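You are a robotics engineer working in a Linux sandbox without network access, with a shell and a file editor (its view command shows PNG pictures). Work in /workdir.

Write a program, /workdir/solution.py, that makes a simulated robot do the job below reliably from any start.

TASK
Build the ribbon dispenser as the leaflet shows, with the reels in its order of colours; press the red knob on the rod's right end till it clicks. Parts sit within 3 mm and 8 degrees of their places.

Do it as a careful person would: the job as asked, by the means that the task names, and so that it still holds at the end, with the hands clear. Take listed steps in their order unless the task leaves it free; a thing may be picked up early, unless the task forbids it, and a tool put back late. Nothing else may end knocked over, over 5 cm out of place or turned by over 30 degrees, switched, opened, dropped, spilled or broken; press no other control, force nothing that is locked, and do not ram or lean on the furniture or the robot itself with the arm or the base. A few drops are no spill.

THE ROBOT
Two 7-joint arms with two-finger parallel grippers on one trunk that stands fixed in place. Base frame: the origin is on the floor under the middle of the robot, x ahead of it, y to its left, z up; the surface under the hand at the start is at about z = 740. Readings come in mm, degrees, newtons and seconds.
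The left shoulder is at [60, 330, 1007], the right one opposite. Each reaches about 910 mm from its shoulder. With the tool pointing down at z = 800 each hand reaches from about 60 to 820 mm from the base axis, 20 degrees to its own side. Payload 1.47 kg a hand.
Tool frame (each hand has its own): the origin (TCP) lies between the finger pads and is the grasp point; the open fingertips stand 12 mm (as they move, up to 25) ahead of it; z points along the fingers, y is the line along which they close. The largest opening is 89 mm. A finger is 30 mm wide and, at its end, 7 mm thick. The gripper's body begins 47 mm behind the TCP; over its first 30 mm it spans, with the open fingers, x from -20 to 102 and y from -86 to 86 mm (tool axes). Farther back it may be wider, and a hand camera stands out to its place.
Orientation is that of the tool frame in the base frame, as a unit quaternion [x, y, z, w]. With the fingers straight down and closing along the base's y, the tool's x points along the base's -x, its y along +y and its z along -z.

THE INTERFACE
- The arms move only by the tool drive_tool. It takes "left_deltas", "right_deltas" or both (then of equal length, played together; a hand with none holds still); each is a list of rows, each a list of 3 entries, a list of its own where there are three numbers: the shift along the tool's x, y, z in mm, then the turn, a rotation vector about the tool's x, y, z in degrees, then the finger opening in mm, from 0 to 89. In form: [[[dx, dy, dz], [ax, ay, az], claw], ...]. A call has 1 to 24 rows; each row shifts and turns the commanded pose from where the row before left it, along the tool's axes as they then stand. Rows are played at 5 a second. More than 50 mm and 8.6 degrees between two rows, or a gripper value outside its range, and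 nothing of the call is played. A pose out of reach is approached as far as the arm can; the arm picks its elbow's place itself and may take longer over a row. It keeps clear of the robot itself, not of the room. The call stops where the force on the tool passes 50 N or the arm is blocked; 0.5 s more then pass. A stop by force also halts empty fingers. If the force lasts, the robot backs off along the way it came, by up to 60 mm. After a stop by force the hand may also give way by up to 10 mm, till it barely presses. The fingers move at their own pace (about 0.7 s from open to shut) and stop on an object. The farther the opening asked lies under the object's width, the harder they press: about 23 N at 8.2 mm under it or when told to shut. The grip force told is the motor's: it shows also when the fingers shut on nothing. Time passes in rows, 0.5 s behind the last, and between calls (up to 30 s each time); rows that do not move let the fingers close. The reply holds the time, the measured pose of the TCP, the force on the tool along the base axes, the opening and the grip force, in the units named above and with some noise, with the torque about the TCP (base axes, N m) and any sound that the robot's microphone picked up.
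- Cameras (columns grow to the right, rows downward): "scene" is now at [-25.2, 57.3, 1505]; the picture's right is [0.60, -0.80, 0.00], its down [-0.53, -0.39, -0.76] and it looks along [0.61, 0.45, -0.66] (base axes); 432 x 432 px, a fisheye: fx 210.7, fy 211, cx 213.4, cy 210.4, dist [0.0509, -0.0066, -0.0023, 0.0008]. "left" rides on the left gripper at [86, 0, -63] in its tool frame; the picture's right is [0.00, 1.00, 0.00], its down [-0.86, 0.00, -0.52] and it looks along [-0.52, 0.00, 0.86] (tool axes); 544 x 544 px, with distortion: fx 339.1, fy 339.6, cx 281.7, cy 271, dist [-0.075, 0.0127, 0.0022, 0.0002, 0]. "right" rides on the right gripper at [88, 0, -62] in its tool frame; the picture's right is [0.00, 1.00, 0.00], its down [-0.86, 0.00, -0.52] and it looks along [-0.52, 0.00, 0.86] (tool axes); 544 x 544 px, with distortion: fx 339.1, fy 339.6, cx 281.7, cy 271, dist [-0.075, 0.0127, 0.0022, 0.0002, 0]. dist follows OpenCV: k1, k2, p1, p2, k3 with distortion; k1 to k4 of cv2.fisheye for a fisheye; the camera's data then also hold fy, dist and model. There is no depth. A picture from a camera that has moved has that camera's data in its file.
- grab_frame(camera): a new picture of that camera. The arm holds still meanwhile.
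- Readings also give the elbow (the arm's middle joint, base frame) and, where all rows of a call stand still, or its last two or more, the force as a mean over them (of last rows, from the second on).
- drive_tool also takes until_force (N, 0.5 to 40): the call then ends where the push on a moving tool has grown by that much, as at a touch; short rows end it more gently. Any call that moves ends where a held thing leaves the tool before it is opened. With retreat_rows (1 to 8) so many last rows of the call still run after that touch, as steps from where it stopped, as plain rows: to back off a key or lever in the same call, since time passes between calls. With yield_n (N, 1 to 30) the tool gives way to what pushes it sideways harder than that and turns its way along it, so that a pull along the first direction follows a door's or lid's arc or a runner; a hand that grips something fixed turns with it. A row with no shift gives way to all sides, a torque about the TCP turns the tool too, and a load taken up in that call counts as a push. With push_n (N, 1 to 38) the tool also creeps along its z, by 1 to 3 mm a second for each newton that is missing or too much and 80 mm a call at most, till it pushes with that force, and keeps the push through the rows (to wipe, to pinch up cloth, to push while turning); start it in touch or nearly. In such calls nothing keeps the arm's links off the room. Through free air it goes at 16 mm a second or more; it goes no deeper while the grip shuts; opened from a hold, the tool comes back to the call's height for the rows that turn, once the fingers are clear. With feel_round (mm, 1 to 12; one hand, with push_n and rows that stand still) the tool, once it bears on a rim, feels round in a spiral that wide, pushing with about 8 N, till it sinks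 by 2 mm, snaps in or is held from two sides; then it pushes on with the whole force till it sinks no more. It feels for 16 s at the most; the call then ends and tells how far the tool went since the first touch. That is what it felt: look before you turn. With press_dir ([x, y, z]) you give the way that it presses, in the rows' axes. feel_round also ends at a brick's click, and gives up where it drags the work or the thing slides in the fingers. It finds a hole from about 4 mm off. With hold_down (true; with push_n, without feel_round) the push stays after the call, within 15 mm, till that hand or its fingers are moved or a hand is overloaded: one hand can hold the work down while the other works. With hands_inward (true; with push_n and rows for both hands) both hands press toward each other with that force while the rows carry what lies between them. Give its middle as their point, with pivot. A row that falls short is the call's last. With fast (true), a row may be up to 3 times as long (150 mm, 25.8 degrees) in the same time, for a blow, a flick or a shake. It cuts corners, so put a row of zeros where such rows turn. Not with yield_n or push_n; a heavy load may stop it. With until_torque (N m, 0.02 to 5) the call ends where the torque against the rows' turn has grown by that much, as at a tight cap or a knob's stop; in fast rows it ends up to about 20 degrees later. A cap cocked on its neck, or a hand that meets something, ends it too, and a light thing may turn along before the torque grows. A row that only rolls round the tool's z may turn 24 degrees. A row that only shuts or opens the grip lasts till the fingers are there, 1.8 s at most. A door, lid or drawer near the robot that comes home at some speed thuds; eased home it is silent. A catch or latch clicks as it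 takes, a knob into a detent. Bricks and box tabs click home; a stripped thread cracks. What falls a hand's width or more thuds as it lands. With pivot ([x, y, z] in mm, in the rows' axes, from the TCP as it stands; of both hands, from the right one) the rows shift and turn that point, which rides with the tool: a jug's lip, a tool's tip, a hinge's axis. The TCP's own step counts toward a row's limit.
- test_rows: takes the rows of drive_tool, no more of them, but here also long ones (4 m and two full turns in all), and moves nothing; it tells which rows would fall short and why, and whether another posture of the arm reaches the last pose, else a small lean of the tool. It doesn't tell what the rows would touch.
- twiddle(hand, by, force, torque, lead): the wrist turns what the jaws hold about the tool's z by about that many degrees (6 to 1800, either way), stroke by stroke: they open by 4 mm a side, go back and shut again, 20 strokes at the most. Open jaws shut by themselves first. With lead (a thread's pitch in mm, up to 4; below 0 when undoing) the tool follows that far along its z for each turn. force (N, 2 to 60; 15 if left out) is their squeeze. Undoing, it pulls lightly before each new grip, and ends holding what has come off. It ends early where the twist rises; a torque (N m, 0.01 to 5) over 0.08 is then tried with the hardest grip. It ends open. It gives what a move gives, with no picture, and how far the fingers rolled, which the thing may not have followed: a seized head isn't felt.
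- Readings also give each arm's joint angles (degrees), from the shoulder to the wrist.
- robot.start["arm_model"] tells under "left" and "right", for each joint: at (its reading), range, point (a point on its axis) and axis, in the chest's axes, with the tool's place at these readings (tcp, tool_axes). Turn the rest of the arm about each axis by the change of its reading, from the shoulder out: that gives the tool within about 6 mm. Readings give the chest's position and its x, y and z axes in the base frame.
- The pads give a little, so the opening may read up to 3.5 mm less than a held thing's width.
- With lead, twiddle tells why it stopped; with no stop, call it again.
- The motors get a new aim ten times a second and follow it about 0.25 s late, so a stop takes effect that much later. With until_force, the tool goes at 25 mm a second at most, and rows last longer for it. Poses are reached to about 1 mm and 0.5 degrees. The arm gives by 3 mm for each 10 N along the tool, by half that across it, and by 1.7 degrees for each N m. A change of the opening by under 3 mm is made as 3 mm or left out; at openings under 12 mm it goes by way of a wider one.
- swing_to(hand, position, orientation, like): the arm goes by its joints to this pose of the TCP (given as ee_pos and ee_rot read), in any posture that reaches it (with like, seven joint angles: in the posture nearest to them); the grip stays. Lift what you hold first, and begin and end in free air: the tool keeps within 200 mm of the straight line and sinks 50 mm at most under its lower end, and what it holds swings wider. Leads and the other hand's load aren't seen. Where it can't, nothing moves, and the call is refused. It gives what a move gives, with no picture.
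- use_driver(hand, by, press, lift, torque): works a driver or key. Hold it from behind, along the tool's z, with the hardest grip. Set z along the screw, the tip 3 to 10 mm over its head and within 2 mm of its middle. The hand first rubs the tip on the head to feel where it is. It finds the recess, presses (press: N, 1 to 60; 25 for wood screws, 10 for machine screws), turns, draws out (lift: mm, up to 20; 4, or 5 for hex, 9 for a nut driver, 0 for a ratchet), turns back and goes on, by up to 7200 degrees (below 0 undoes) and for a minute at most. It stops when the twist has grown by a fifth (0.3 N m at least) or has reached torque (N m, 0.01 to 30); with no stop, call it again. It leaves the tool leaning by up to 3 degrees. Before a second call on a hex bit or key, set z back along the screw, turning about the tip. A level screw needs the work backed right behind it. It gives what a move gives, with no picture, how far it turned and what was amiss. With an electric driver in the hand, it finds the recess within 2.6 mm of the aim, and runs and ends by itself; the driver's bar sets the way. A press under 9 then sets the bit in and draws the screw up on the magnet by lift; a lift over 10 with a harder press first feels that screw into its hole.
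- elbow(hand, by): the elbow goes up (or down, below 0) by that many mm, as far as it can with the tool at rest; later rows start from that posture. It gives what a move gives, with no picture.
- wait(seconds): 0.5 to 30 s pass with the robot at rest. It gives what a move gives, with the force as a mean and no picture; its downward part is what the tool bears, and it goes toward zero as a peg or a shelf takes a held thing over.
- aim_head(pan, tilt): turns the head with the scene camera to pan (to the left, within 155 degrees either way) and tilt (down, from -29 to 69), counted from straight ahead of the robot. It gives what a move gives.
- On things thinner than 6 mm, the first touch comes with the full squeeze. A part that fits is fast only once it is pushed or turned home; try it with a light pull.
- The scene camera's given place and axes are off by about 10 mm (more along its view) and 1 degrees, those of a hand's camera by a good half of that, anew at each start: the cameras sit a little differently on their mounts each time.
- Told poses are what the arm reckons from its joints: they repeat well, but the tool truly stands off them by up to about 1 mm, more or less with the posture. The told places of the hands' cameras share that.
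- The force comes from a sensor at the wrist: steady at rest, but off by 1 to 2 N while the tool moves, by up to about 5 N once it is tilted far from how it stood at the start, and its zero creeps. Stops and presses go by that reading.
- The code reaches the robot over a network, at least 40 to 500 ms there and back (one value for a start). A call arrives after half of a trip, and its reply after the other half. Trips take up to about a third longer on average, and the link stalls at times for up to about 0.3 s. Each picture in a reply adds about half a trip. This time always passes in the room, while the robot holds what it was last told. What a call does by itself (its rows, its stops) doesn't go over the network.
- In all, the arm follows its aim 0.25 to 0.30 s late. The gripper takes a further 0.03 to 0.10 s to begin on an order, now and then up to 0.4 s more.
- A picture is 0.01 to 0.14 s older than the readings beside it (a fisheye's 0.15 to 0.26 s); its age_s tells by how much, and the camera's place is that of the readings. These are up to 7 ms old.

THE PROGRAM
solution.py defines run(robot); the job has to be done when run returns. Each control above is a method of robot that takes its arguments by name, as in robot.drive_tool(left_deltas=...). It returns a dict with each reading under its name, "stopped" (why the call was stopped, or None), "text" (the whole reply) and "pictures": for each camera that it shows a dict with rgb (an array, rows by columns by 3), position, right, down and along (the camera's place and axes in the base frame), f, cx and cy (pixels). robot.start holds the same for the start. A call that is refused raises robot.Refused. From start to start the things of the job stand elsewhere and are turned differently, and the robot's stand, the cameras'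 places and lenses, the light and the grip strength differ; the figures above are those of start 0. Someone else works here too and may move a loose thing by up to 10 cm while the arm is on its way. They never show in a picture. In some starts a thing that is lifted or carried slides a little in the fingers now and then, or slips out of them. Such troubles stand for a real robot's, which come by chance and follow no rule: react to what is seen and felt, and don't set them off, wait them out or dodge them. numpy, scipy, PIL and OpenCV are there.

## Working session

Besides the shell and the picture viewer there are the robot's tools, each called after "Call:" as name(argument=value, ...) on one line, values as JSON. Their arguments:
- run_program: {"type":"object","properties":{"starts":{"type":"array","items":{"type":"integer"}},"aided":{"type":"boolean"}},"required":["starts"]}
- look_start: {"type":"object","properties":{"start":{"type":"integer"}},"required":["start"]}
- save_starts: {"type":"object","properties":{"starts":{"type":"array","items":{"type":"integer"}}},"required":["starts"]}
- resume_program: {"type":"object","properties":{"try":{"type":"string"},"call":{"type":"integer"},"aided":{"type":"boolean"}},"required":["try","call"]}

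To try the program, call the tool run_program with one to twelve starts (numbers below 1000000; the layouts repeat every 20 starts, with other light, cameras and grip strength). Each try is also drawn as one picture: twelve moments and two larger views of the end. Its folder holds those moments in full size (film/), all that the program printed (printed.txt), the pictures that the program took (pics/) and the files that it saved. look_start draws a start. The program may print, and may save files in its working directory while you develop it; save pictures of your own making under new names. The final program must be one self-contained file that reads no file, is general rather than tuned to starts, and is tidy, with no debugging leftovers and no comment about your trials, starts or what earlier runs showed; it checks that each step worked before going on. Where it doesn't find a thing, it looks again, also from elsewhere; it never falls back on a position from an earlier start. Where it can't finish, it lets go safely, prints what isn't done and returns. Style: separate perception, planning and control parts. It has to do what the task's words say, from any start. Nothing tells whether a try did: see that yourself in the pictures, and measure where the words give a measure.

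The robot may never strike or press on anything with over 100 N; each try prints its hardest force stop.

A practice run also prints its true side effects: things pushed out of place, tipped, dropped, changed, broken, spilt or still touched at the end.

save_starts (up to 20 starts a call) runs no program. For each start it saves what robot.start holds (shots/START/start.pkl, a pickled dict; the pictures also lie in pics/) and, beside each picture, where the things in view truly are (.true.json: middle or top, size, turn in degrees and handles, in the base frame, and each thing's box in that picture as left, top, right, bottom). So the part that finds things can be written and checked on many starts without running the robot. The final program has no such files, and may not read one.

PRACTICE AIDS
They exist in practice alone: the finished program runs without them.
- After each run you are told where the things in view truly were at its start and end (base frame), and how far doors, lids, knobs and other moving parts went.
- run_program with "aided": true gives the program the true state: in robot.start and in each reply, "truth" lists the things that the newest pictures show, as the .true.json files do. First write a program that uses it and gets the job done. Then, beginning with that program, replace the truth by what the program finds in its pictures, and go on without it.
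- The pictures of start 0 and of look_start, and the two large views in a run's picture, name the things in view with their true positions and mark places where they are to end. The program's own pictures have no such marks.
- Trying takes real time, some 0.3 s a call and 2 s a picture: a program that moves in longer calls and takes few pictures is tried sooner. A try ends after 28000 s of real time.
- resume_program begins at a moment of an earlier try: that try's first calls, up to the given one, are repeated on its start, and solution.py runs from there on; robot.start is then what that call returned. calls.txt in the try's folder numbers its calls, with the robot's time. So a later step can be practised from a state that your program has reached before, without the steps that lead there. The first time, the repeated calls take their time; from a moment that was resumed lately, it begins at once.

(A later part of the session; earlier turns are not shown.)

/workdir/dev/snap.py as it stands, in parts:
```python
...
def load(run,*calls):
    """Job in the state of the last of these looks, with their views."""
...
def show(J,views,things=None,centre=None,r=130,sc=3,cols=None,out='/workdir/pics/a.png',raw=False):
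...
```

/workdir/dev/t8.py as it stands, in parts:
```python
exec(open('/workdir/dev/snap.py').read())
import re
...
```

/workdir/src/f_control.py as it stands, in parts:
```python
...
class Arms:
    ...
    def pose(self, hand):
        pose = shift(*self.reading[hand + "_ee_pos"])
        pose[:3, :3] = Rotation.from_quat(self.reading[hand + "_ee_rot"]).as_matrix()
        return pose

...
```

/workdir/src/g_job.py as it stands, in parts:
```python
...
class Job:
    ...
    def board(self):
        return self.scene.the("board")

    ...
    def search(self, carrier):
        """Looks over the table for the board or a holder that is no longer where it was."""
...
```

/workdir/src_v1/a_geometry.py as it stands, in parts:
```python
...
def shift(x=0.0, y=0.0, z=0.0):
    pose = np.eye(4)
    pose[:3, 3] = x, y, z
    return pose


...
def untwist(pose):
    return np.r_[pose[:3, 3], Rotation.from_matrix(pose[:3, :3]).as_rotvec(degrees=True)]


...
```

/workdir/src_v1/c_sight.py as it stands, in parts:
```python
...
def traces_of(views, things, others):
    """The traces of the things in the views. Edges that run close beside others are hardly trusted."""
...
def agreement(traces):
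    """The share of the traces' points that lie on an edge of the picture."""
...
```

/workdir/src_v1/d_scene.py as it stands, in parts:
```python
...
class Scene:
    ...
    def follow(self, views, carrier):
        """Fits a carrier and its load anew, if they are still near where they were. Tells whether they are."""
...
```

View /workdir/pics/a.png

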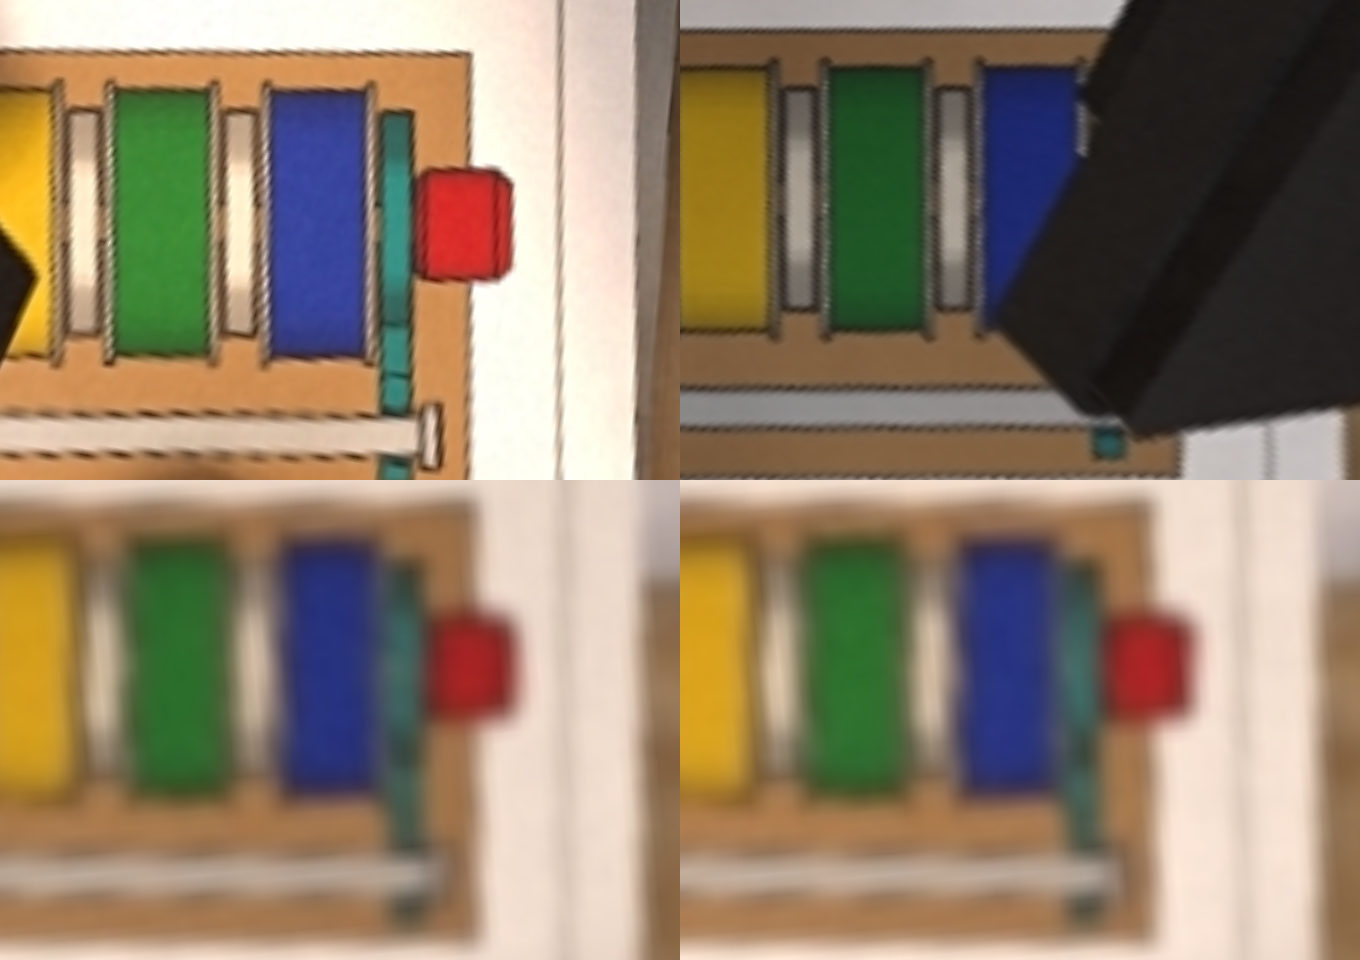

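```bash
cd /workdir && cat > solution.py <<'E'
import numpy as np
KNOWN=('t:','left','right','chest','head pan')
def pr(n,r):
    print(n,'t',r['t'],'L',r['left_ee_pos'],r['left_force'],'R',r['right_ee_pos'],r['right_force'],r['right_gripper_width'],(r['stopped'] or '')[:20],[l for l in r['text'].split('\n') if not l.startswith(KNOWN) and not l.startswith('stopped')])
def tr(robot,c='right'):
    r=robot.grab_frame(camera=c); print('   ',[(t['name'][-5:],t['centre']) for t in r['truth'] if t['name'] in('reel rod','rod knob','dispenser board','end cheek')])
def run(robot):
    Z=[[0,0,0],[0,0,0],0]; N=[0,0,0]
    r=robot.drive_tool(right_deltas=[[[-2,0,0],N,0]]*20,until_force=5); pr('touch',r); tr(robot)
    r=robot.drive_tool(right_deltas=[[N,N,36]]*4+[[[8.5,0,0],N,36]]*3+[[N,N,0]]*4+[[[0,0,4],N,0]]*2+[Z]); pr('behind',r); tr(robot)
    r=robot.drive_tool(right_deltas=[[[-2,0,0],N,0]]*8,until_force=3); pr('touch',r); tr(robot)
    for f in (8,12,14,16,18,20,24,28,32,36):
        r=robot.drive_tool(left_deltas=[Z]*6,right_deltas=[Z]*6,push_n=f,hands_inward=True,pivot=[-100,0,0]); pr('in%d'%f,r)
        if 'heard' in r['text'].lower(): break
    tr(robot)
    for k in range(4):
        r=robot.drive_tool(left_deltas=[[[3,0,0],N,0]]*2+[Z],right_deltas=[[[3,0,0],N,0]]*2+[Z]); pr('out',r)
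    r=robot.drive_tool(right_deltas=[[[0,0,-15],N,0]]*4+[[N,N,89]]*3,left_deltas=[[[0,0,-15],N,0]]*4+[[N,N,89]]*3); pr('up',r)
    tr(robot);tr(robot,'left')
E
```

```text
(no output)
```

Call:
resume_program(try="011_start4", call=387, aided=true)

```text
start 4: the program ran to its end; ended at 746 s after 19 calls; force stops 0; side effects: none; picture: runs/013_start4/film.png
truly, at the start (base frame, mm): dispenser board middle [490.0, 156.0, 750.0], turned -28.0 degrees; end cheek middle [316.0, -102.0, 771.0], turned 3.0 degrees; reel divider middle [277.0, -90.0, 771.0], turned 3.0 degrees; reel divider middle [353.0, -85.0, 771.0], turned 3.0 degrees; reel divider middle [391.0, -83.0, 771.0], turned 3.0 degrees; reel divider middle [466.0, -79.0, 771.0], turned 3.0 degrees; end cheek middle [429.0, -96.0, 771.0], turned 3.0 degrees; ribbon reel middle [479.0, 335.0, 778.0], turned -17.0 degrees; ribbon reel middle [325.0, 384.0, 778.0], turned 163.0 degrees; ribbon reel middle [531.0, 319.0, 778.0], turned 162.0 degrees; ribbon reel middle [428.0, 351.0, 778.0], turned 163.0 degrees; ribbon reel middle [376.0, 368.0, 778.0], turned 163.0 degrees; reel rod middle [311.0, 121.0, 764.0], turned -170.0 degrees; guide bar middle [248.0, 107.0, 764.0], turned -170.0 degrees; rod knob middle [280.0, 113.0, 759.0], turned -170.0 degrees; upright holder middle [372.0, -84.0, 747.0], turned 3.0 degrees
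truly, at the end (base frame, mm): dispenser board middle [476.0, 137.0, 750.0], turned -90.0 degrees; end cheek middle [472.0, 60.0, 771.0], turned -90.0 degrees; end cheek middle [472.0, 215.0, 771.0], turned -90.0 degrees; ribbon reel middle [487.0, 198.0, 784.0], turned -180.0 degrees; ribbon reel middle [487.0, 168.0, 784.0], turned 179.0 degrees; ribbon reel middle [487.0, 137.0, 784.0], turned 1.0 degrees; ribbon reel middle [487.0, 107.0, 784.0], turned -180.0 degrees; ribbon reel middle [487.0, 75.0, 784.0], turned -180.0 degrees; reel rod middle [487.0, 141.0, 783.0], turned -180.0 degrees; guide bar middle [249.0, 107.0, 764.0], turned -170.0 degrees; rod knob middle [487.0, 48.0, 783.0], turned 0.0 degrees; reel holder middle [428.0, 352.0, 747.0], turned -18.0 degrees; upright holder middle [371.0, -82.0, 747.0], turned 3.0 degrees; sewing tray middle [432.0, -210.0, 754.0], turned 0.0 degrees; rod holder middle [280.0, 113.0, 752.0], turned -80.0 degrees; dispenser leaflet middle [724.0, 145.0, 873.0], turned -88.0 degrees
truly, parts that move: teal mailer right inner wall turns from 90 (shut) to 0 (open) degrees: -0 at the start, -0 to -0 on the way, -0 at the end; teal mailer right back ear turns from 90 (shut) to 0 (open) degrees: 0 at the start, 0 to 0 on the way, 0 at the end
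touch t 720.7 L [486.5, 251.8, 794.4] [0.6, 0.3, -0.2] R [486.9, 37.4, 802.2] [-0.7, -0.9, 0.3] 21.6 stopped in row 17 (r []
    [('board', [475.0, 137.0, 750.0]), ('cheek', [471.0, 60.0, 771.0]), ('cheek', [471.0, 215.0, 771.0]), (' knob', [487.0, 46.0, 783.0])]
behind t 725.3 L [486.6, 251.7, 794.4] [0.6, -0.6, -0.2] R [486.0, 12.1, 795.1] [-0.4, -0.3, 0.1] 0.0  []
    [('board', [475.0, 137.0, 750.0]), ('cheek', [471.0, 60.0, 771.0]), ('cheek', [471.0, 215.0, 771.0])]
touch t 727.8 L [486.7, 253.2, 794.2] [0.3, 0.1, 0.2] R [485.8, 22.8, 794.3] [-0.5, -0.7, 0.0] 0.0 stopped in row 8 (ri []
    [('board', [475.0, 137.0, 750.0]), ('cheek', [471.0, 60.0, 771.0]), ('cheek', [471.0, 215.0, 771.0])]
in8 t 729.8 L [487.2, 252.7, 794.2] [-0.1, 7.8, 1.1] R [487.0, 22.7, 794.0] [-1.6, -8.4, 1.3] 0.0  []
in12 t 731.6 L [487.2, 252.7, 794.2] [-0.4, 11.7, 1.7] R [487.5, 23.1, 794.2] [-2.5, -11.9, 2.8] 0.0  []
in14 t 733.5 L [486.9, 252.8, 794.2] [-0.1, 14.0, 1.6] R [487.9, 23.3, 794.2] [-3.2, -14.7, 3.7] 0.0  []
in16 t 735.3 L [487.0, 252.8, 794.2] [-0.2, 15.2, 1.8] R [488.0, 23.5, 793.8] [-3.8, -16.5, 5.5] 0.0  []
in18 t 737.2 L [486.9, 252.6, 794.3] [-0.7, 16.7, 2.0] R [488.7, 23.7, 794.1] [-4.5, -17.6, 5.2] 0.0  ['heard: snap']
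    [('board', [476.0, 137.0, 750.0]), ('cheek', [473.0, 60.0, 772.0]), ('cheek', [472.0, 215.0, 771.0])]
out t 738.6 L [487.0, 252.2, 794.4] [0.4, 8.1, 0.6] R [487.9, 23.3, 794.0] [-1.4, -8.5, 1.1] 0.0  []
out t 739.8 L [486.9, 253.1, 794.4] [0.6, -0.5, -0.3] R [486.1, 22.1, 794.7] [-0.1, 0.0, 0.0] 0.0  []
out t 741.1 L [487.1, 259.3, 794.4] [0.8, -0.7, -0.5] R [486.6, 16.0, 794.9] [-0.5, -0.3, 0.3] 0.0  []
out t 742.3 L [486.9, 264.9, 794.2] [0.6, -0.9, 0.0] R [485.8, 10.4, 794.5] [-0.4, 0.3, 0.1] 0.0  []
up t 745.2 L [486.8, 265.3, 854.3] [0.6, -0.7, -0.4] R [486.3, 10.1, 854.9] [-0.4, -0.3, 0.2] 88.8  []
    [('board', [476.0, 137.0, 750.0]), ('cheek', [472.0, 60.0, 771.0]), ('cheek', [472.0, 215.0, 771.0]), (' knob', [487.0, 48.0, 783.0])]
    [('board', [476.0, 137.0, 750.0]), ('cheek', [472.0, 60.0, 771.0]), ('cheek', [472.0, 215.0, 771.0]), ('l rod', [487.0, 141.0, 783.0]), (' knob', [487.0, 48.0, 783.0])]
```

```bash
cd /workdir && export OMP_NUM_THREADS=1 && cat runs/01[01]_start*/log.txt | python3 -c "
import sys,re,collections,numpy as np
D=collections.defaultdict(list)
for l in sys.stdin:
    m=re.search(r'sees \[.*?\] (\w+) (\w+) .*agree (\S+)',l)
    if m: D['sees',m[1]].append(float(m[3]))
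    m=re.search(r'gauge \[.*?\] (\w+) (\w+) .*agree (\S+) (\S+)',l)
    if m: D['gauge obs',m[1]].append(float(m[3])); D['gauge own',m[1]].append(float(m[4]))
    m=re.search(r'follow \[.*?\] ([\w ]+) (True|False) .*agree (\S+)',l)
    if m: D['follow',m[1],m[2]].append(float(m[3]))
for k,v in sorted(D.items()): print(k,len(v),np.sort(v)[:5],np.median(v))
"
cat > /tmp/v.py <<'E'
exec(open('/workdir/dev/snap.py').read())
for run,ns in (('011_start7',(380,396,398,402)),('011_start4',(355,373,383)),('010_start1',(323,))):
  for n in ns:
    J,views=load(run,n); S=J.scene; rod=S.the('rod'); rod.put(J.board,shift(-1.5,0,-0.5)@ROD_PLACE,ON_BOARD['rod']); S.follow(views,J.board)
    out=[]; p=rod.link.pose
    for dx in (0,-2,-4,-8,3):
        rod.link.pose=shift(dx)@p; tr=traces_of(views,[rod],S.things); out.append('%.2f'%agreement(tr))
    rod.link.pose=p; tr=traces_of(views,[rod],S.things)
    print(run,n,untwist(p)[:3],out,sum(len(t.points) for t in tr),'%.0f'%sum(t.trust.sum() for t in tr))
J,views=load('011_start7',396,402)
show(J,views,[J.scene.the('rod')],centre=J.board.pose()[:3,3]+[0,0,40],r=190,sc=2)
E
python3 /tmp/v.py
```

```text
('follow', 'board', 'False') 5 [0.01 0.04 0.19 0.2  0.24] 0.19
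('follow', 'board', 'True') 199 [0.47 0.48 0.58 0.58 0.59] 0.77
('follow', 'plate holder', 'True') 71 [0.64 0.66 0.69 0.71 0.72] 0.81
('follow', 'reel holder', 'True') 55 [0.71 0.77 0.77 0.77 0.77] 0.84
('follow', 'rod holder', 'True') 14 [0.57 0.62 0.64 0.67 0.67] 0.7
('gauge obs', 'cheek') 14 [0.63 0.71 0.71 0.72 0.73] 0.76
('gauge obs', 'divider') 31 [0.47 0.56 0.59 0.65 0.65] 0.75
('gauge obs', 'knob') 9 [0.1  0.11 0.17 0.18 0.18] 0.18
('gauge obs', 'reel') 28 [0.28 0.35 0.42 0.42 0.5 ] 0.88
('gauge obs', 'rod') 3 [0.37 0.45 0.7 ] 0.45
('gauge own', 'cheek') 14 [0.26 0.31 0.39 0.44 0.53] 0.595
('gauge own', 'divider') 31 [0.31 0.39 0.45 0.5  0.52] 0.63
('gauge own', 'knob') 9 [0.1  0.11 0.46 0.54 0.56] 0.56
('gauge own', 'reel') 28 [0.82 0.83 0.84 0.84 0.84] 0.875
('gauge own', 'rod') 3 [0.57 0.67 0.8 ] 0.67
('sees', 'bar') 1 [0.57] 0.57
('sees', 'board') 17 [0.84 0.86 0.86 0.87 0.88] 0.91
('sees', 'cheek') 39 [0.6  0.6  0.65 0.66 0.67] 0.75
('sees', 'divider') 60 [0.19 0.22 0.26 0.37 0.46] 0.745
('sees', 'knob') 4 [0.52 0.68 0.74 0.77] 0.71
('sees', 'reel') 86 [0.34 0.36 0.36 0.38 0.38] 0.835
('sees', 'rod') 15 [0.3  0.32 0.38 0.4  0.51] 0.71
011_start7 380 [-1.08 11.02 43.52] ['0.05', '0.01', '0.03', '0.02', '0.00'] 86 53
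011_start7 396 [-1.83 11.16 43.82] ['0.45', '0.20', '0.14', '0.03', '0.27'] 96 42
011_start7 398 [-1.16 11.49 43.97] ['0.24', '0.12', '0.15', '0.08', '0.22'] 106 49
011_start7 402 [-2.02 11.31 43.61] ['0.35', '0.28', '0.24', '0.15', '0.32'] 39 32
011_start4 355 [-2.26 11.23 43.72] ['0.51', '0.25', '0.14', '0.22', '0.31'] 91 51
011_start4 373 [-1.48 11.24 43.86] ['0.31', '0.22', '0.13', '0.07', '0.19'] 53 44
011_start4 383 [-1.85 10.93 43.51] ['0.45', '0.11', '0.12', '0.04', '0.26'] 96 70
010_start1 323 [-2.11 11.57 43.78] ['0.51', '0.38', '0.32', '0.24', '0.35'] 31 31
```

View /workdir/pics/a.png

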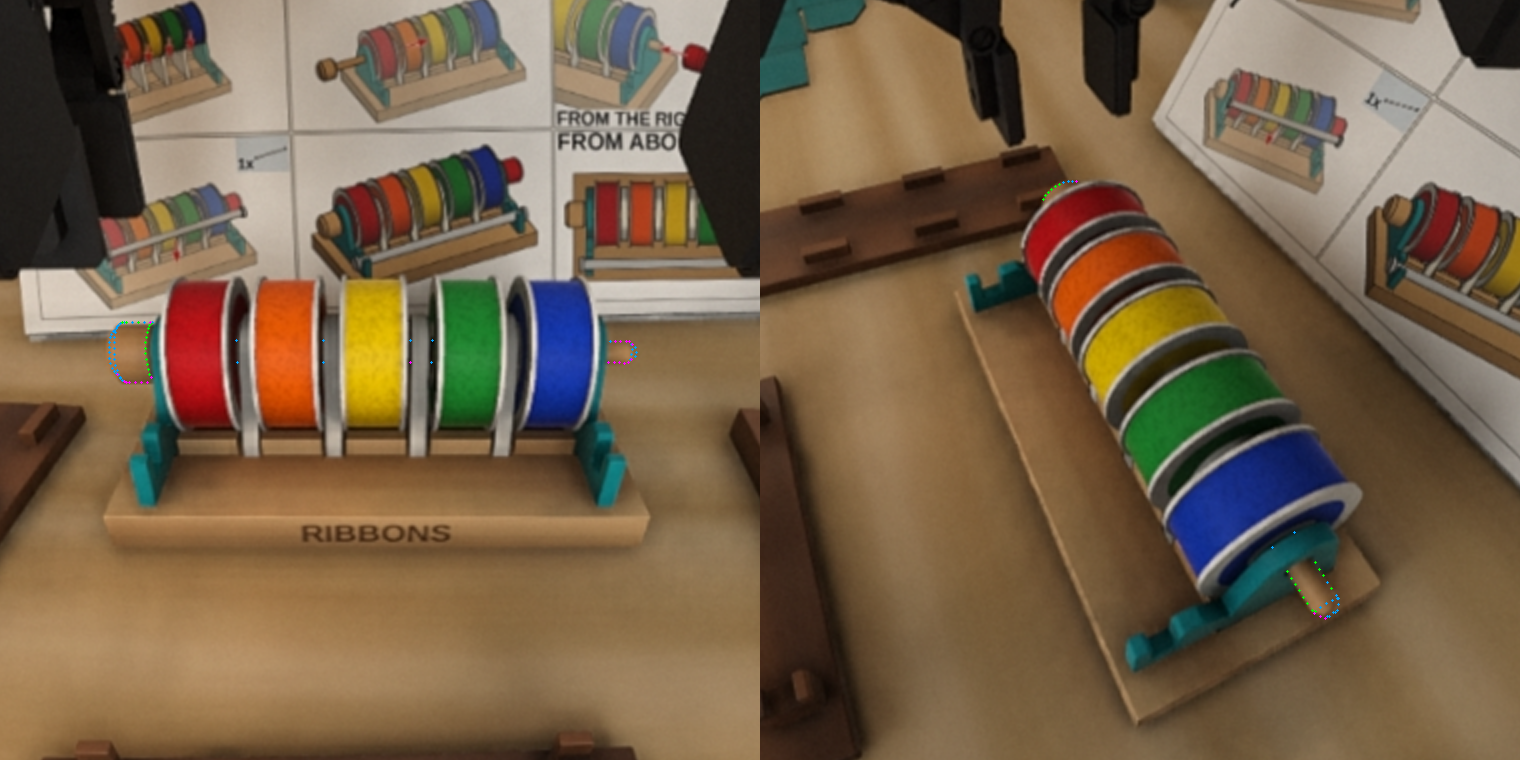

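```bash
cd /workdir && grep -H "sees.*False\|gauge.*False\|follow.*False" runs/011_start[47]/log.txt | sed 's/runs.011_//; s/  */ /g' | cut -c1-120; grep -H "gauge.*reel" runs/011_start[47]/log.txt | sed 's/runs.011_//; s/  */ /g' | cut -c1-120; for s in 4 7; do grep "==" runs/011_start$s/log.txt | awk '{printf "%s %s; ", $2,$5}'; echo; done;  grep -H "f.*4.0}.*STOP" runs/011_start[47]/log.txt | sed 's/runs.011_//; s/  */ /g; s/{.*} p \[[^]]*\]//' | cut -c1-75
```

```text
start4/log.txt:[88 160] sees [88] divider False [-0.24 0.03 -0.01 -0.02 -0.16 -0.2 ] agree 0.37
start4/log.txt:[243 425] sees [243] reel False [-0.68 -0.24 -0.21 -0. -0.21 0.31] agree 0.39
start4/log.txt:[266 473] sees [266] reel False [-0.58 -0.18 -0.15 0. -0.3 0.38] agree 0.38
start4/log.txt:[293 526] sees [293] reel False [-0.75 -0.19 -0.15 0. -0.29 0.5 ] agree 0.34
start4/log.txt:[315 571] sees [315] reel False [-0.52 -0.16 -0.14 0. -0.45 0.53] agree 0.38
start4/log.txt:[353 630] sees [353] rod False [-0.69 0.07 0.07 -0. -0.18 0.12] agree 0.40
start4/log.txt:[374 684] gauge [373, 374] knob False [ 0. -0. 0. 0. 0. 0.] agree 0.10 0.11
start4/log.txt:[378 688] gauge [377, 378] knob False [ 0. -0. 0. 0. 0. 0.] agree 0.11 0.10
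start7/log.txt:[95 181] sees [95] divider False [ 0.37 0.02 -0.01 -0.01 0.35 0.23] agree 0.22
start7/log.txt:[127 248] sees [127] divider False [-0.04 0. -0. -0. -0.14 0.11] agree 0.19
start7/log.txt:[315 586] sees [315] reel False [-0.31 0.06 -0.03 -0. -0.09 0.16] agree 0.36
start7/log.txt:[318 593] sees [318] reel False [-0.53 0.12 -0.08 0. 0.33 0.16] agree 0.36
start7/log.txt:[396 743] sees [396] rod False [-1.55 0.04 -0.02 0. 0.08 -0.03] agree 0.38
start7/log.txt:[398 746] sees [398] rod False [-0.57 0.3 0.28 -0. -0.05 0.06] agree 0.30
start7/log.txt:[402 763] sees [402] rod False [-0.87 0.23 0.08 -0. -0.05 0.11] agree 0.32
start4/log.txt:[218 373] gauge [217, 218] reel True [ 0.01 -0.11 -0.35 0. 0.31 -0.27] agree 0.70 0.86
start4/log.txt:[238 415] gauge [237, 238] reel True [ 0.6 -0.12 -0.69 -0. -0.45 0.07] agree 0.68 0.85
start4/log.txt:[261 464] gauge [260, 261] reel True [ 0.35 -0.13 -0.77 -0. 0.07 -0.05] agree 0.59 0.86
start4/log.txt:[284 512] gauge [283, 284] reel True [ 0.21 -0.12 -0.89 -0. -0.18 -0.23] agree 0.64 0.84
start4/log.txt:[310 562] gauge [309, 310] reel True [ 0.17 -0.12 -0.83 0. -0.17 -0.2 ] agree 0.57 0.85
start7/log.txt:[266 489] gauge [265, 266] reel True [ 0.08 -0.01 -0.11 -0. 0.1 0.07] agree 0.42 0.90
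start7/log.txt:[287 534] gauge [286, 287] reel True [ 0.27 -0.01 -0.09 -0. -0.4 0.09] agree 0.35 0.88
start7/log.txt:[310 576] gauge [309, 310] reel True [-0.52 0.06 -0.88 0. 0.25 -0.19] agree 0.50 0.92
start7/log.txt:[335 627] gauge [334, 335] reel True [ 0.83 -0.01 -0.94 0. -0.06 -0.04] agree 0.28 0.89
start7/log.txt:[356 675] gauge [355, 356] reel True [-0.16 -0.02 -0.83 0. -0.14 -0.01] agree 0.42 0.88
24] real; 72] cheek; 114] cheek; 156] divider; 162] plate; 212] divider; 261] divider; 296] divider; 335] reel; 382] reel; 430] reel; 479] reel; 529] reel; 574] real; 633] real; 
27] real; 78] cheek; 118] cheek; 176] divider; 182] plate; 243] divider; 249] plate; 310] divider; 348] divider; 451] reel; 499] reel; 544] reel; 596] reel; 638] reel; 685] real; 
start4/log.txt:[58 111] r 7  e [ 0.1 -0.2 3.3 -0.1 0.1 -0.2] F [0. 0.2 0.6]
start4/log.txt:[83 152] r 7  e [ 0.3 -0.3 2.8 -0. -0. -0. ] F [-0.4 0.1 0.6
start4/log.txt:[109 198] r 7  e [-0.1 -0.1 12.1 0. -0. 0.1] F [-0.4 0.1 -0.
start4/log.txt:[118 209] r 7  e [-0.2 0.1 3.7 0.1 0.1 -0.1] F [ 0.3 -0.2 0.
start4/log.txt:[139 242] r 7  e [-0. 0. 11. 0. -0.1 -0. ] F [-0.2 -0.2 -0.4
start4/log.txt:[152 258] r 7  e [-0.1 -0.3 3.6 -0. -0.1 0.1] F [0.1 0. 0. ]
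start4/log.txt:[174 293] r 7  e [-0.5 0.1 3.9 -0.1 -0. -0. ] F [0.2 0.1 0.2
start4/log.txt:[199 331] r 7  e [ 0.5 -0.3 3. -0. -0. 0.1] F [-0.1 0.1 0.2]
start4/log.txt:[220 379] l 17  e [-0.3 -0. 2.9 0. 0. -0. ] F [-0.3 0.3 0.6]
start4/log.txt:[240 422] l 17  e [ 0.2 0.5 2.8 0.1 -0. -0. ] F [-0.3 0. 0.8
start4/log.txt:[263 470] l 17  e [ 0.2 0.1 3.1 -0. -0.1 -0. ] F [-0.3 -0.1 
start4/log.txt:[290 523] l 17  e [-0.3 0.4 2.7 -0. -0. -0. ] F [ 0.4 -0.4 0
start4/log.txt:[312 568] l 17  e [ 0.2 0.4 2.6 0.1 -0.1 -0.1] F [ 0.3 -0.4 
start7/log.txt:[55 115] r 7  e [-0.2 -0. 3.8 0. 0.1 -0. ] F [-0.3 0.2 0.2] 
start7/log.txt:[81 160] r 7  e [-0.4 0.1 12. -0.1 -0.1 -0.1] F [-0.8 0.3 -0
start7/log.txt:[90 173] r 7  e [0.5 0.3 2.8 0. 0.2 0. ] F [-0.3 0. -0.1] w 
start7/log.txt:[122 239] r 7  e [ 0.5 0.5 3.8 0.1 -0. 0. ] F [-0.5 0.2 0.3]
start7/log.txt:[154 306] r 7  e [-0.1 0.5 4.1 -0. -0. 0. ] F [-0.2 0.6 0.3]
start7/log.txt:[176 345] r 7  e [ 0. 0.2 3.4 -0.2 0. -0. ] F [-0.2 0.2 0. ]
start7/log.txt:[197 381] r 7  e [ 0.4 -0.2 11.3 0. -0. 0.1] F [-0.5 0.6 -0.
start7/log.txt:[206 393] r 7  e [-0.1 0. 11.8 0.1 0. 0.1] F [-0.5 0.4 -0.5]
start7/log.txt:[215 405] r 7  e [-0. 0.3 12.7 0.1 0. 0.1] F [-0.3 0.8 -0.4]
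start7/log.txt:[223 416] r 7  e [ 0.3 -0.4 12.4 -0. 0. 0. ] F [-0.2 -0.2 -0
start7/log.txt:[235 431] r 7  e [-0.2 -0.2 13.9 0.1 0. -0. ] F [ 0.1 0.1 -0
start7/log.txt:[247 448] r 7  e [ 0.1 -0.3 3.2 0. 0. -0. ] F [ 0.4 -0.2 0. 
start7/log.txt:[268 496] l 17  e [ 0.4 0.1 3. -0. -0.1 -0.1] F [0.3 0.1 0.7
start7/log.txt:[289 540] l 17  e [ 0.5 -0.1 3.4 -0.1 -0.2 0.4] F [0.5 0.2 0
start7/log.txt:[312 582] l 17  e [ 0.1 0.5 3.4 -0. -0.1 0. ] F [ 0.1 0.1 -0
start7/log.txt:[337 634] l 17  e [ 0.3 0. 2.6 -0. 0. 0. ] F [ 0.1 0.2 -0.1]
start7/log.txt:[358 682] l 17  e [ 0.5 -0. 3.8 0.1 -0. -0. ] F [ 0.6 0.3 -0
```

```bash
cd /workdir; ls; wc -l src/*; cat src/a_geometry.py src/b_models.py
```

```text
data
dev
pics
runs
shots
solution.py
src
src_v1
start0
   89 src/a_geometry.py
  263 src/b_models.py
  291 src/c_sight.py
  350 src/d_scene.py
  316 src/e_planning.py
  108 src/f_control.py
  370 src/g_job.py
   98 src/z_dev.py
 1885 total
"""Builds the ribbon dispenser with two arms.

Parts: geometry, models, perception, planning, control, and the job itself.
Lengths are in mm, angles in degrees, poses are 4 x 4 matrices in the base frame.
"""
import copy
import functools
import itertools

import cv2
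import numpy as np
from scipy.spatial import cKDTree
from scipy.spatial.transform import Rotation

# ---------------------------------------------------------------------------
# Geometry
# ---------------------------------------------------------------------------

UP = np.array([0.0, 0.0, 1.0])


def shift(x=0.0, y=0.0, z=0.0):
    pose = np.eye(4)
    pose[:3, 3] = x, y, z
    return pose


def turn(x=0.0, y=0.0, z=0.0):
    """The turn by a rotation vector."""
    pose = np.eye(4)
    pose[:3, :3] = Rotation.from_rotvec([x, y, z], degrees=True).as_matrix()
    return pose


def twist(six):
    return shift(*six[:3]) @ turn(*six[3:6])


def untwist(pose):
    return np.r_[pose[:3, 3], Rotation.from_matrix(pose[:3, :3]).as_rotvec(degrees=True)]


def frame(origin, x, z):
    """The pose with this z axis and an x axis as near to the given one as can be."""
    z = unit(z)
    y = unit(np.cross(z, x))
    pose = shift(*origin)
    pose[:3, :3] = np.column_stack([np.cross(y, z), y, z])
    return pose


def inverse(pose):
    out = np.eye(4)
    out[:3, :3] = pose[:3, :3].T
    out[:3, 3] = -pose[:3, :3].T @ pose[:3, 3]
    return out


def carry(pose, points):
    return np.asarray(points, float) @ pose[:3, :3].T + pose[:3, 3]


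def unit(vector):
    vector = np.asarray(vector, float)
    return vector / np.maximum(np.linalg.norm(vector, axis=-1, keepdims=True), 1e-12)


def wrap(angle):
    return (angle + 180.0) % 360.0 - 180.0


def yaw_of(pose):
    return float(np.degrees(np.arctan2(pose[1, 0], pose[0, 0])))


def angle_between(a, b):
    return float(np.degrees(np.arccos(np.clip(unit(a) @ unit(b), -1.0, 1.0))))


def apart(a, b):
    """Distance and angle between two poses."""
    six = untwist(inverse(a) @ b)
    return float(np.linalg.norm(six[:3])), float(np.linalg.norm(six[3:]))


def blend(a, b, share):
    """The pose that lies this share of the way from a to b."""
    return a @ twist(share * untwist(inverse(a) @ b))



# ---------------------------------------------------------------------------
# Models: the shapes of the things, and of the hand
# ---------------------------------------------------------------------------

PITCH = 31.0          # from slot to slot on the board
SLOT_Y = 11.0         # the slots lie this far behind the board's middle
SLOT_FLOOR = 4.0
BOARD_TOP = 14.0
RIB_TOP = 21.0
AXLE_Z = 44.0         # the rod's height over the table
CHEEK_FACE = 80.5     # the cheeks' outer faces, from the board's middle
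BAR_Y, BAR_Z = -31.0, 27.0
ROD_HALF = 96.5
ROD_NECK = -80.5      # where the rod's head meets its shaft
KNOB_HALF = 9.5
FINGER_HALF = 16.0    # half a finger's width


class Box:
    """A box between two corners, given in the frame pose."""

    def __init__(self, low, high, pose=np.eye(4)):
        self.low, self.high = np.minimum(low, high).astype(float), np.maximum(low, high).astype(float)
        self.pose = pose

    def at(self, pose, margin=0.0):
        return Box(self.low - margin, self.high + margin, pose @ self.pose)

    def gap(self, points):
        """How far the points are outside; below zero, inside."""
        local = carry(inverse(self.pose), points)
        over = np.maximum(self.low - local, local - self.high)
        return np.linalg.norm(np.maximum(over, 0.0), axis=-1) + np.minimum(over.max(axis=-1), 0.0)

    def crossing(self, points, eye):
        """Where the lines from the points to the eye enter and leave the box, and their ways."""
        back = inverse(self.pose)
        points = carry(back, points)
        way = carry(back, eye) - points
        length = np.linalg.norm(way, axis=1)
        way = way / length[:, None] + 1e-9
        a, b = (self.low - points) / way, (self.high - points) / way
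        enter = np.maximum(np.minimum(a, b).max(axis=1), 0.6)
        return enter, np.minimum(np.maximum(a, b).min(axis=1), length), way

    def hides(self, points, eye):
        enter, leave, _ = self.crossing(points, eye)
        return leave > enter

    def lattice(self, spacing):
        axes = [np.linspace(a, b, int(np.ceil((b - a) / spacing)) + 1) for a, b in zip(self.low, self.high)]
        return np.stack(np.meshgrid(*axes), axis=-1).reshape(-1, 3)

    def centreline(self):
        return carry(self.pose, np.linspace(0, 1, 25)[:, None] * [0, 0, self.high[2]])

    def skin(self, spacing):
        points = self.lattice(spacing)
        outside = (np.isclose(points, self.low) | np.isclose(points, self.high)).any(axis=1)
        return carry(self.pose, points[outside])


class Shape:
    """A rigid shape: its creases, its solid, boxes that enclose it, and its flanks if it is round about x."""

    def __init__(self, creases, solid, boxes, flanks=()):
        self.solid, self.boxes, self.flanks = solid, boxes, flanks
        self.hull = Box(np.min([box.low for box in boxes], axis=0), np.max([box.high for box in boxes], axis=0))
        self.middle = (self.hull.low + self.hull.high) / 2
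        samples = [self.sample(crease) for crease in creases]
        self.points, self.tangents = (np.vstack(column) for column in zip(*samples))
        lattice = self.hull.lattice(2.0)
        steps = np.vstack([np.eye(3), -np.eye(3)]) * 1.5
        deep = np.all([solid(*(lattice + step).T) & (self.hull.gap(lattice + step) < 0) for step in steps], axis=0)
        self.core = np.random.default_rng(0).permutation(lattice[deep])[:300]
        self.skin = np.vstack([box.skin(6.0) for box in boxes])

    @staticmethod
    def sample(line, spacing=2.0):
        line = np.asarray(line, float)
        legs = np.diff(line, axis=0)
        run = np.r_[0.0, np.cumsum(np.linalg.norm(legs, axis=1))]
        count = max(1, int(run[-1] / spacing))
        at = (np.arange(count) + 0.5) / count * run[-1]
        leg = np.searchsorted(run, at) - 1
        return line[leg] + unit(legs[leg]) * (at - run[leg])[:, None], unit(legs[leg])

    def edges(self, eye):
        """Points on the creases and on the outline seen from the eye, with their tangents."""
        samples = [(self.points, self.tangents)]
        distance, side = np.hypot(eye[1], eye[2]), np.arctan2(eye[2], eye[1])
        for (x0, r0), (x1, r1) in self.flanks:
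            share = (r0 + (r1 - r0) / (x1 - x0) * (eye[0] - x0)) / max(distance, 1e-6)
            if abs(share) < 1:
                for angle in side + np.arccos(share) * np.array([-1, 1]):
                    c, s = np.cos(angle), np.sin(angle)
                    samples.append(self.sample([(x0, r0 * c, r0 * s), (x1, r1 * c, r1 * s)]))
        return tuple(np.vstack(column) for column in zip(*samples))

    def hides(self, points, eye):
        enter, leave, way = self.hull.crossing(points, eye)
        hidden = leave > enter
        depth = enter[hidden, None] + (leave - enter)[hidden, None] * np.linspace(0.03, 0.99, 28) ** 1.4
        probes = points[hidden, None] + way[hidden, None] * depth[..., None]
        hidden[hidden] = self.solid(*np.moveaxis(probes, -1, 0)).any(axis=1)
        return hidden


def rectangle(x0, x1, y0, y1, z):
    corners = [(x0, y0, z), (x1, y0, z), (x1, y1, z), (x0, y1, z)]
    return [[corners[i - 1], corners[i]] for i in range(4)]


def circle(x, radius, z=0.0):
    angle = np.linspace(0, 2 * np.pi, 73)
    return np.column_stack([np.full(73, x), radius * np.cos(angle), z + radius * np.sin(angle)])


def board_shape():
    """x runs from left to right, y to the back, z up from the table."""
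    creases = rectangle(-92, 92, -45, 45, BOARD_TOP)
    for x in PITCH * (np.arange(6) - 2.5):
        creases += rectangle(x - 3.5, x + 3.5, SLOT_Y - 22.5, SLOT_Y + 22.5, BOARD_TOP)
    for x, side in itertools.product(PITCH * (np.arange(5) - 2), (-1, 1)):
        creases += rectangle(x - 11, x + 11, SLOT_Y + 16 * side, SLOT_Y + 22 * side, RIB_TOP)

    def solid(x, y, z):
        u, v = np.abs(x - PITCH * np.clip(np.round(x / PITCH), -2, 2)), np.abs(y - SLOT_Y)
        slot = (np.abs(u - PITCH / 2) < 3.6) & (v < 22.6)
        rib = (u < 10.9) & (v > 16.1) & (v < 21.9) & (z < RIB_TOP - 0.1)
        return (z < BOARD_TOP - 0.1) & (np.abs(x) < 91.9) & (np.abs(y) < 44.9) & ~slot | rib

    return Shape(creases, solid, [Box([-92, -45, 0], [92, 45, BOARD_TOP]),
                                  Box([-73, SLOT_Y - 22, BOARD_TOP], [73, SLOT_Y + 22, RIB_TOP])])


def holder_shape(x, y, top, posts):
    def solid(a, b, c):
        return (np.abs(a) < x - 0.1) & (np.abs(b) < y - 0.1) & (c < top - 0.1)

    return Shape(rectangle(-x, x, -y, y, top) + rectangle(-x, x, -y, y, 0.0), solid,
                 [Box([-x, -y, 0], [x, y, top])] + posts)


def plate_shape(arm):
    """A divider, or with its arm toward -y a cheek. x runs through it, z up from the middle of its foot."""
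    first = np.arctan2(-26, 22) + np.arccos(14 / np.hypot(26, 22))
    angle = np.linspace(first, np.pi - first, 25)
    arc = np.column_stack([14 * np.cos(angle), 40 + 14 * np.sin(angle)])
    rest = [(-22, 14), (-22, 0)]
    boxes = [Box([-3, -22, 0], [3, 22, 24]), Box([-3, -19, 24], [3, 19, 36]), Box([-3, -15, 36], [3, 15, 54])]
    if arm:
        rest = [(-19.8, 21.7), (-29.5, 29.3), (-37.4, 29.3), (-37.4, 19), (-46.6, 19), (-46.6, 29.3),
                (-52, 29.3), (-52, 10.6), (-22, 10.6), (-22, 0)]
        boxes.append(Box([-3, -52, 10.6], [3, -19, 29.3]))
    corners = [arc[-1], *rest, (22, 0), (22, 14), arc[0]]
    creases = [[(-2.9, *corner), (2.9, *corner)] for corner in rest[1:] + [(22, 0)]]
    for x in (-2.9, 2.9):
        creases += [[(x, *a), (x, *b)] for a, b in zip(corners, corners[1:])]
        creases += [np.column_stack([np.full(len(arc), x), arc]), circle(x, 5, 40)]
    face = np.zeros((560, 760), np.uint8)
    cv2.fillPoly(face, [np.round((np.vstack([arc, corners[1:-1]]) + [53, 1]) * 10).astype(np.int32)], 1)
    cv2.circle(face, (530, 410), 50, 0, -1)
    face = cv2.erode(face, np.ones((5, 5))) > 0

    def solid(x, y, z):
        row, column = np.clip(z * 10 + 10.5, 0, 559).astype(int), np.clip(y * 10 + 530.5, 0, 759).astype(int)
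        return face[row, column] & (np.abs(x) < 2.8)

    return Shape(creases, solid, boxes)


def round_shape(profile, rings, flanks, boxes, bore=0.0):
    """A shape that is round about x; profile and rings are pairs of x and radius."""
    xs, radii = np.array(profile, float).T

    def solid(x, y, z):
        radius = np.hypot(y, z)
        return (radius < np.interp(x, xs, radii) - 0.12) & (radius >= bore) & (x > xs[0] + 0.1) & (x < xs[-1] - 0.1)

    return Shape([circle(*ring) for ring in rings], solid, [Box([a, -r, -r], [b, r, r]) for a, b, r in boxes], flanks)


def reel_shape():
    profile = [(-11, 28), (-9.5, 28), (-9.49, 26.5), (9.49, 26.5), (9.5, 28), (11, 28)]
    rings = [(x, r) for x in (-11, 11) for r in (28, 22, 12, 7)] + profile[2:4]
    shape = round_shape(profile, rings, [profile[2:4]], [(-11, 11, 28)], bore=7.1)
    shape.boxes = [Box([-11, -y, -z], [11, y, z]) for y, z in ((28, 10), (26, 20), (20, 26), (10, 28))]
    shape.skin = np.vstack([circle(x, 28)[::3] for x in (-11, 0, 11)])
    return shape


def rod_shape():
    """The head lies toward -x."""
    profile = [(-96.5, 8), (-93.5, 11), (-82, 11), (ROD_NECK, 9.5), (ROD_NECK + 0.01, 4), (94, 4), (ROD_HALF, 2)]
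    return round_shape(profile, profile, [profile[i:i + 2] for i in (0, 1, 4, 5)],
                       [(-ROD_HALF, ROD_NECK, 11), (ROD_NECK, ROD_HALF, 4)])


def knob_shape():
    """The bore opens toward -x."""
    profile = [(-KNOB_HALF, 9), (-7.5, 11), (6.5, 11), (KNOB_HALF, 8)]
    return round_shape(profile, profile + [(-KNOB_HALF, 5.2)], [profile[1:3], profile[2:4]],
                       [(-KNOB_HALF, KNOB_HALF, 11)])


def bar_shape():
    profile = [(-86.5, 6.5), (-83.5, 6.5), (-83.49, 3.8), (83.49, 3.8), (83.5, 6.5), (86.5, 6.5)]
    return round_shape(profile, profile[:2] + profile[4:], [profile[i:i + 2] for i in (0, 2, 4)],
                       [(-86.5, -83.5, 6.5), (-83.5, 83.5, 4), (83.5, 86.5, 6.5)])


def fingers_shape():
    """The dark outline that the open fingers show to their own camera, in the tool frame."""
    creases, boxes = [], []
    for side in (-1, 1):
        inner, outer = 45.2 * side, 52.1 * side
        creases += [[(-16, inner, 7.7), (-16, inner, -21.9)], [(-12, inner, 11.7), (12, inner, 11.7)],
                    [(16, outer, 8.1), (16, outer, -3.9)], [(14, 47.2 * side, 12.3), (14, 50.7 * side, 12.3)]]
        boxes.append(Box([-16, inner, -30], [16, outer, 12.3]))
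    return Shape(creases, lambda x, y, z: np.zeros(np.shape(x), bool), boxes)


SHAPES = {
    "board": board_shape(),
    "reel holder": holder_shape(128, 28, 8, [Box([-122, -24, 8], [122, 24, 15])]),
    "plate holder": holder_shape(112, 32, 14, []),
    "rod holder": holder_shape(75, 45, 8, [Box([x, y, 8], [x + 12, y + 18, 25]) for x in (-63, 51) for y in (-41, 23)]),
    "cheek": plate_shape(arm=True),
    "divider": plate_shape(arm=False),
    "reel": reel_shape(),
    "rod": rod_shape(),
    "knob": knob_shape(),
    "bar": bar_shape(),
    "fingers": fingers_shape(),
}

# The seats of each holder: the kinds of part that a seat may hold, and the seat's place.
SEATS = {
    "reel holder": [(("reel",), shift(54.0 * (i - 2), 0, 38)) for i in range(5)],
    "plate holder": [(("divider", "cheek"), shift(37.6 * (i - 2.5), 0, 4)) for i in range(6)],
    "rod holder": [(("rod",), shift(-2, 32, 24)), (("knob",), shift(0, 0, 19)), (("bar",), shift(0, -32, 24))],
}


def fingertip(opening):
    """How far the fingertips stand ahead of the TCP."""
    return np.sqrt(55.0 ** 2 - (opening / 2 - 8.9) ** 2) - 30.0


def hand_boxes(opening):
    """Boxes that enclose a hand, in its tool frame: first the fingers, last the camera and the wrist."""
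    tip, half = fingertip(opening), opening / 2
    boxes = []
    for y0, y1, z0, z1, x in ((half, half + 7.5, tip - 10, tip, FINGER_HALF),
                              (half, half + 12.5, tip - 42, tip - 10, FINGER_HALF),
                              (half - 6, half + 20, tip - 58, tip - 38, 18),
                              (0, max(50, half + 40), -80, tip - 54, 18)):
        boxes += [Box([-x, y0 * side, z0], [x, y1 * side, z1]) for side in (-1, 1)]
    return boxes + [Box([-38, -52, -165], [38, 52, -47]), Box([-66, -21, -136], [-38, 21, -84]),
                    Box([38, -26, -110], [106, 26, -47]), Box([-52, -52, -300], [52, 52, -165])]
```

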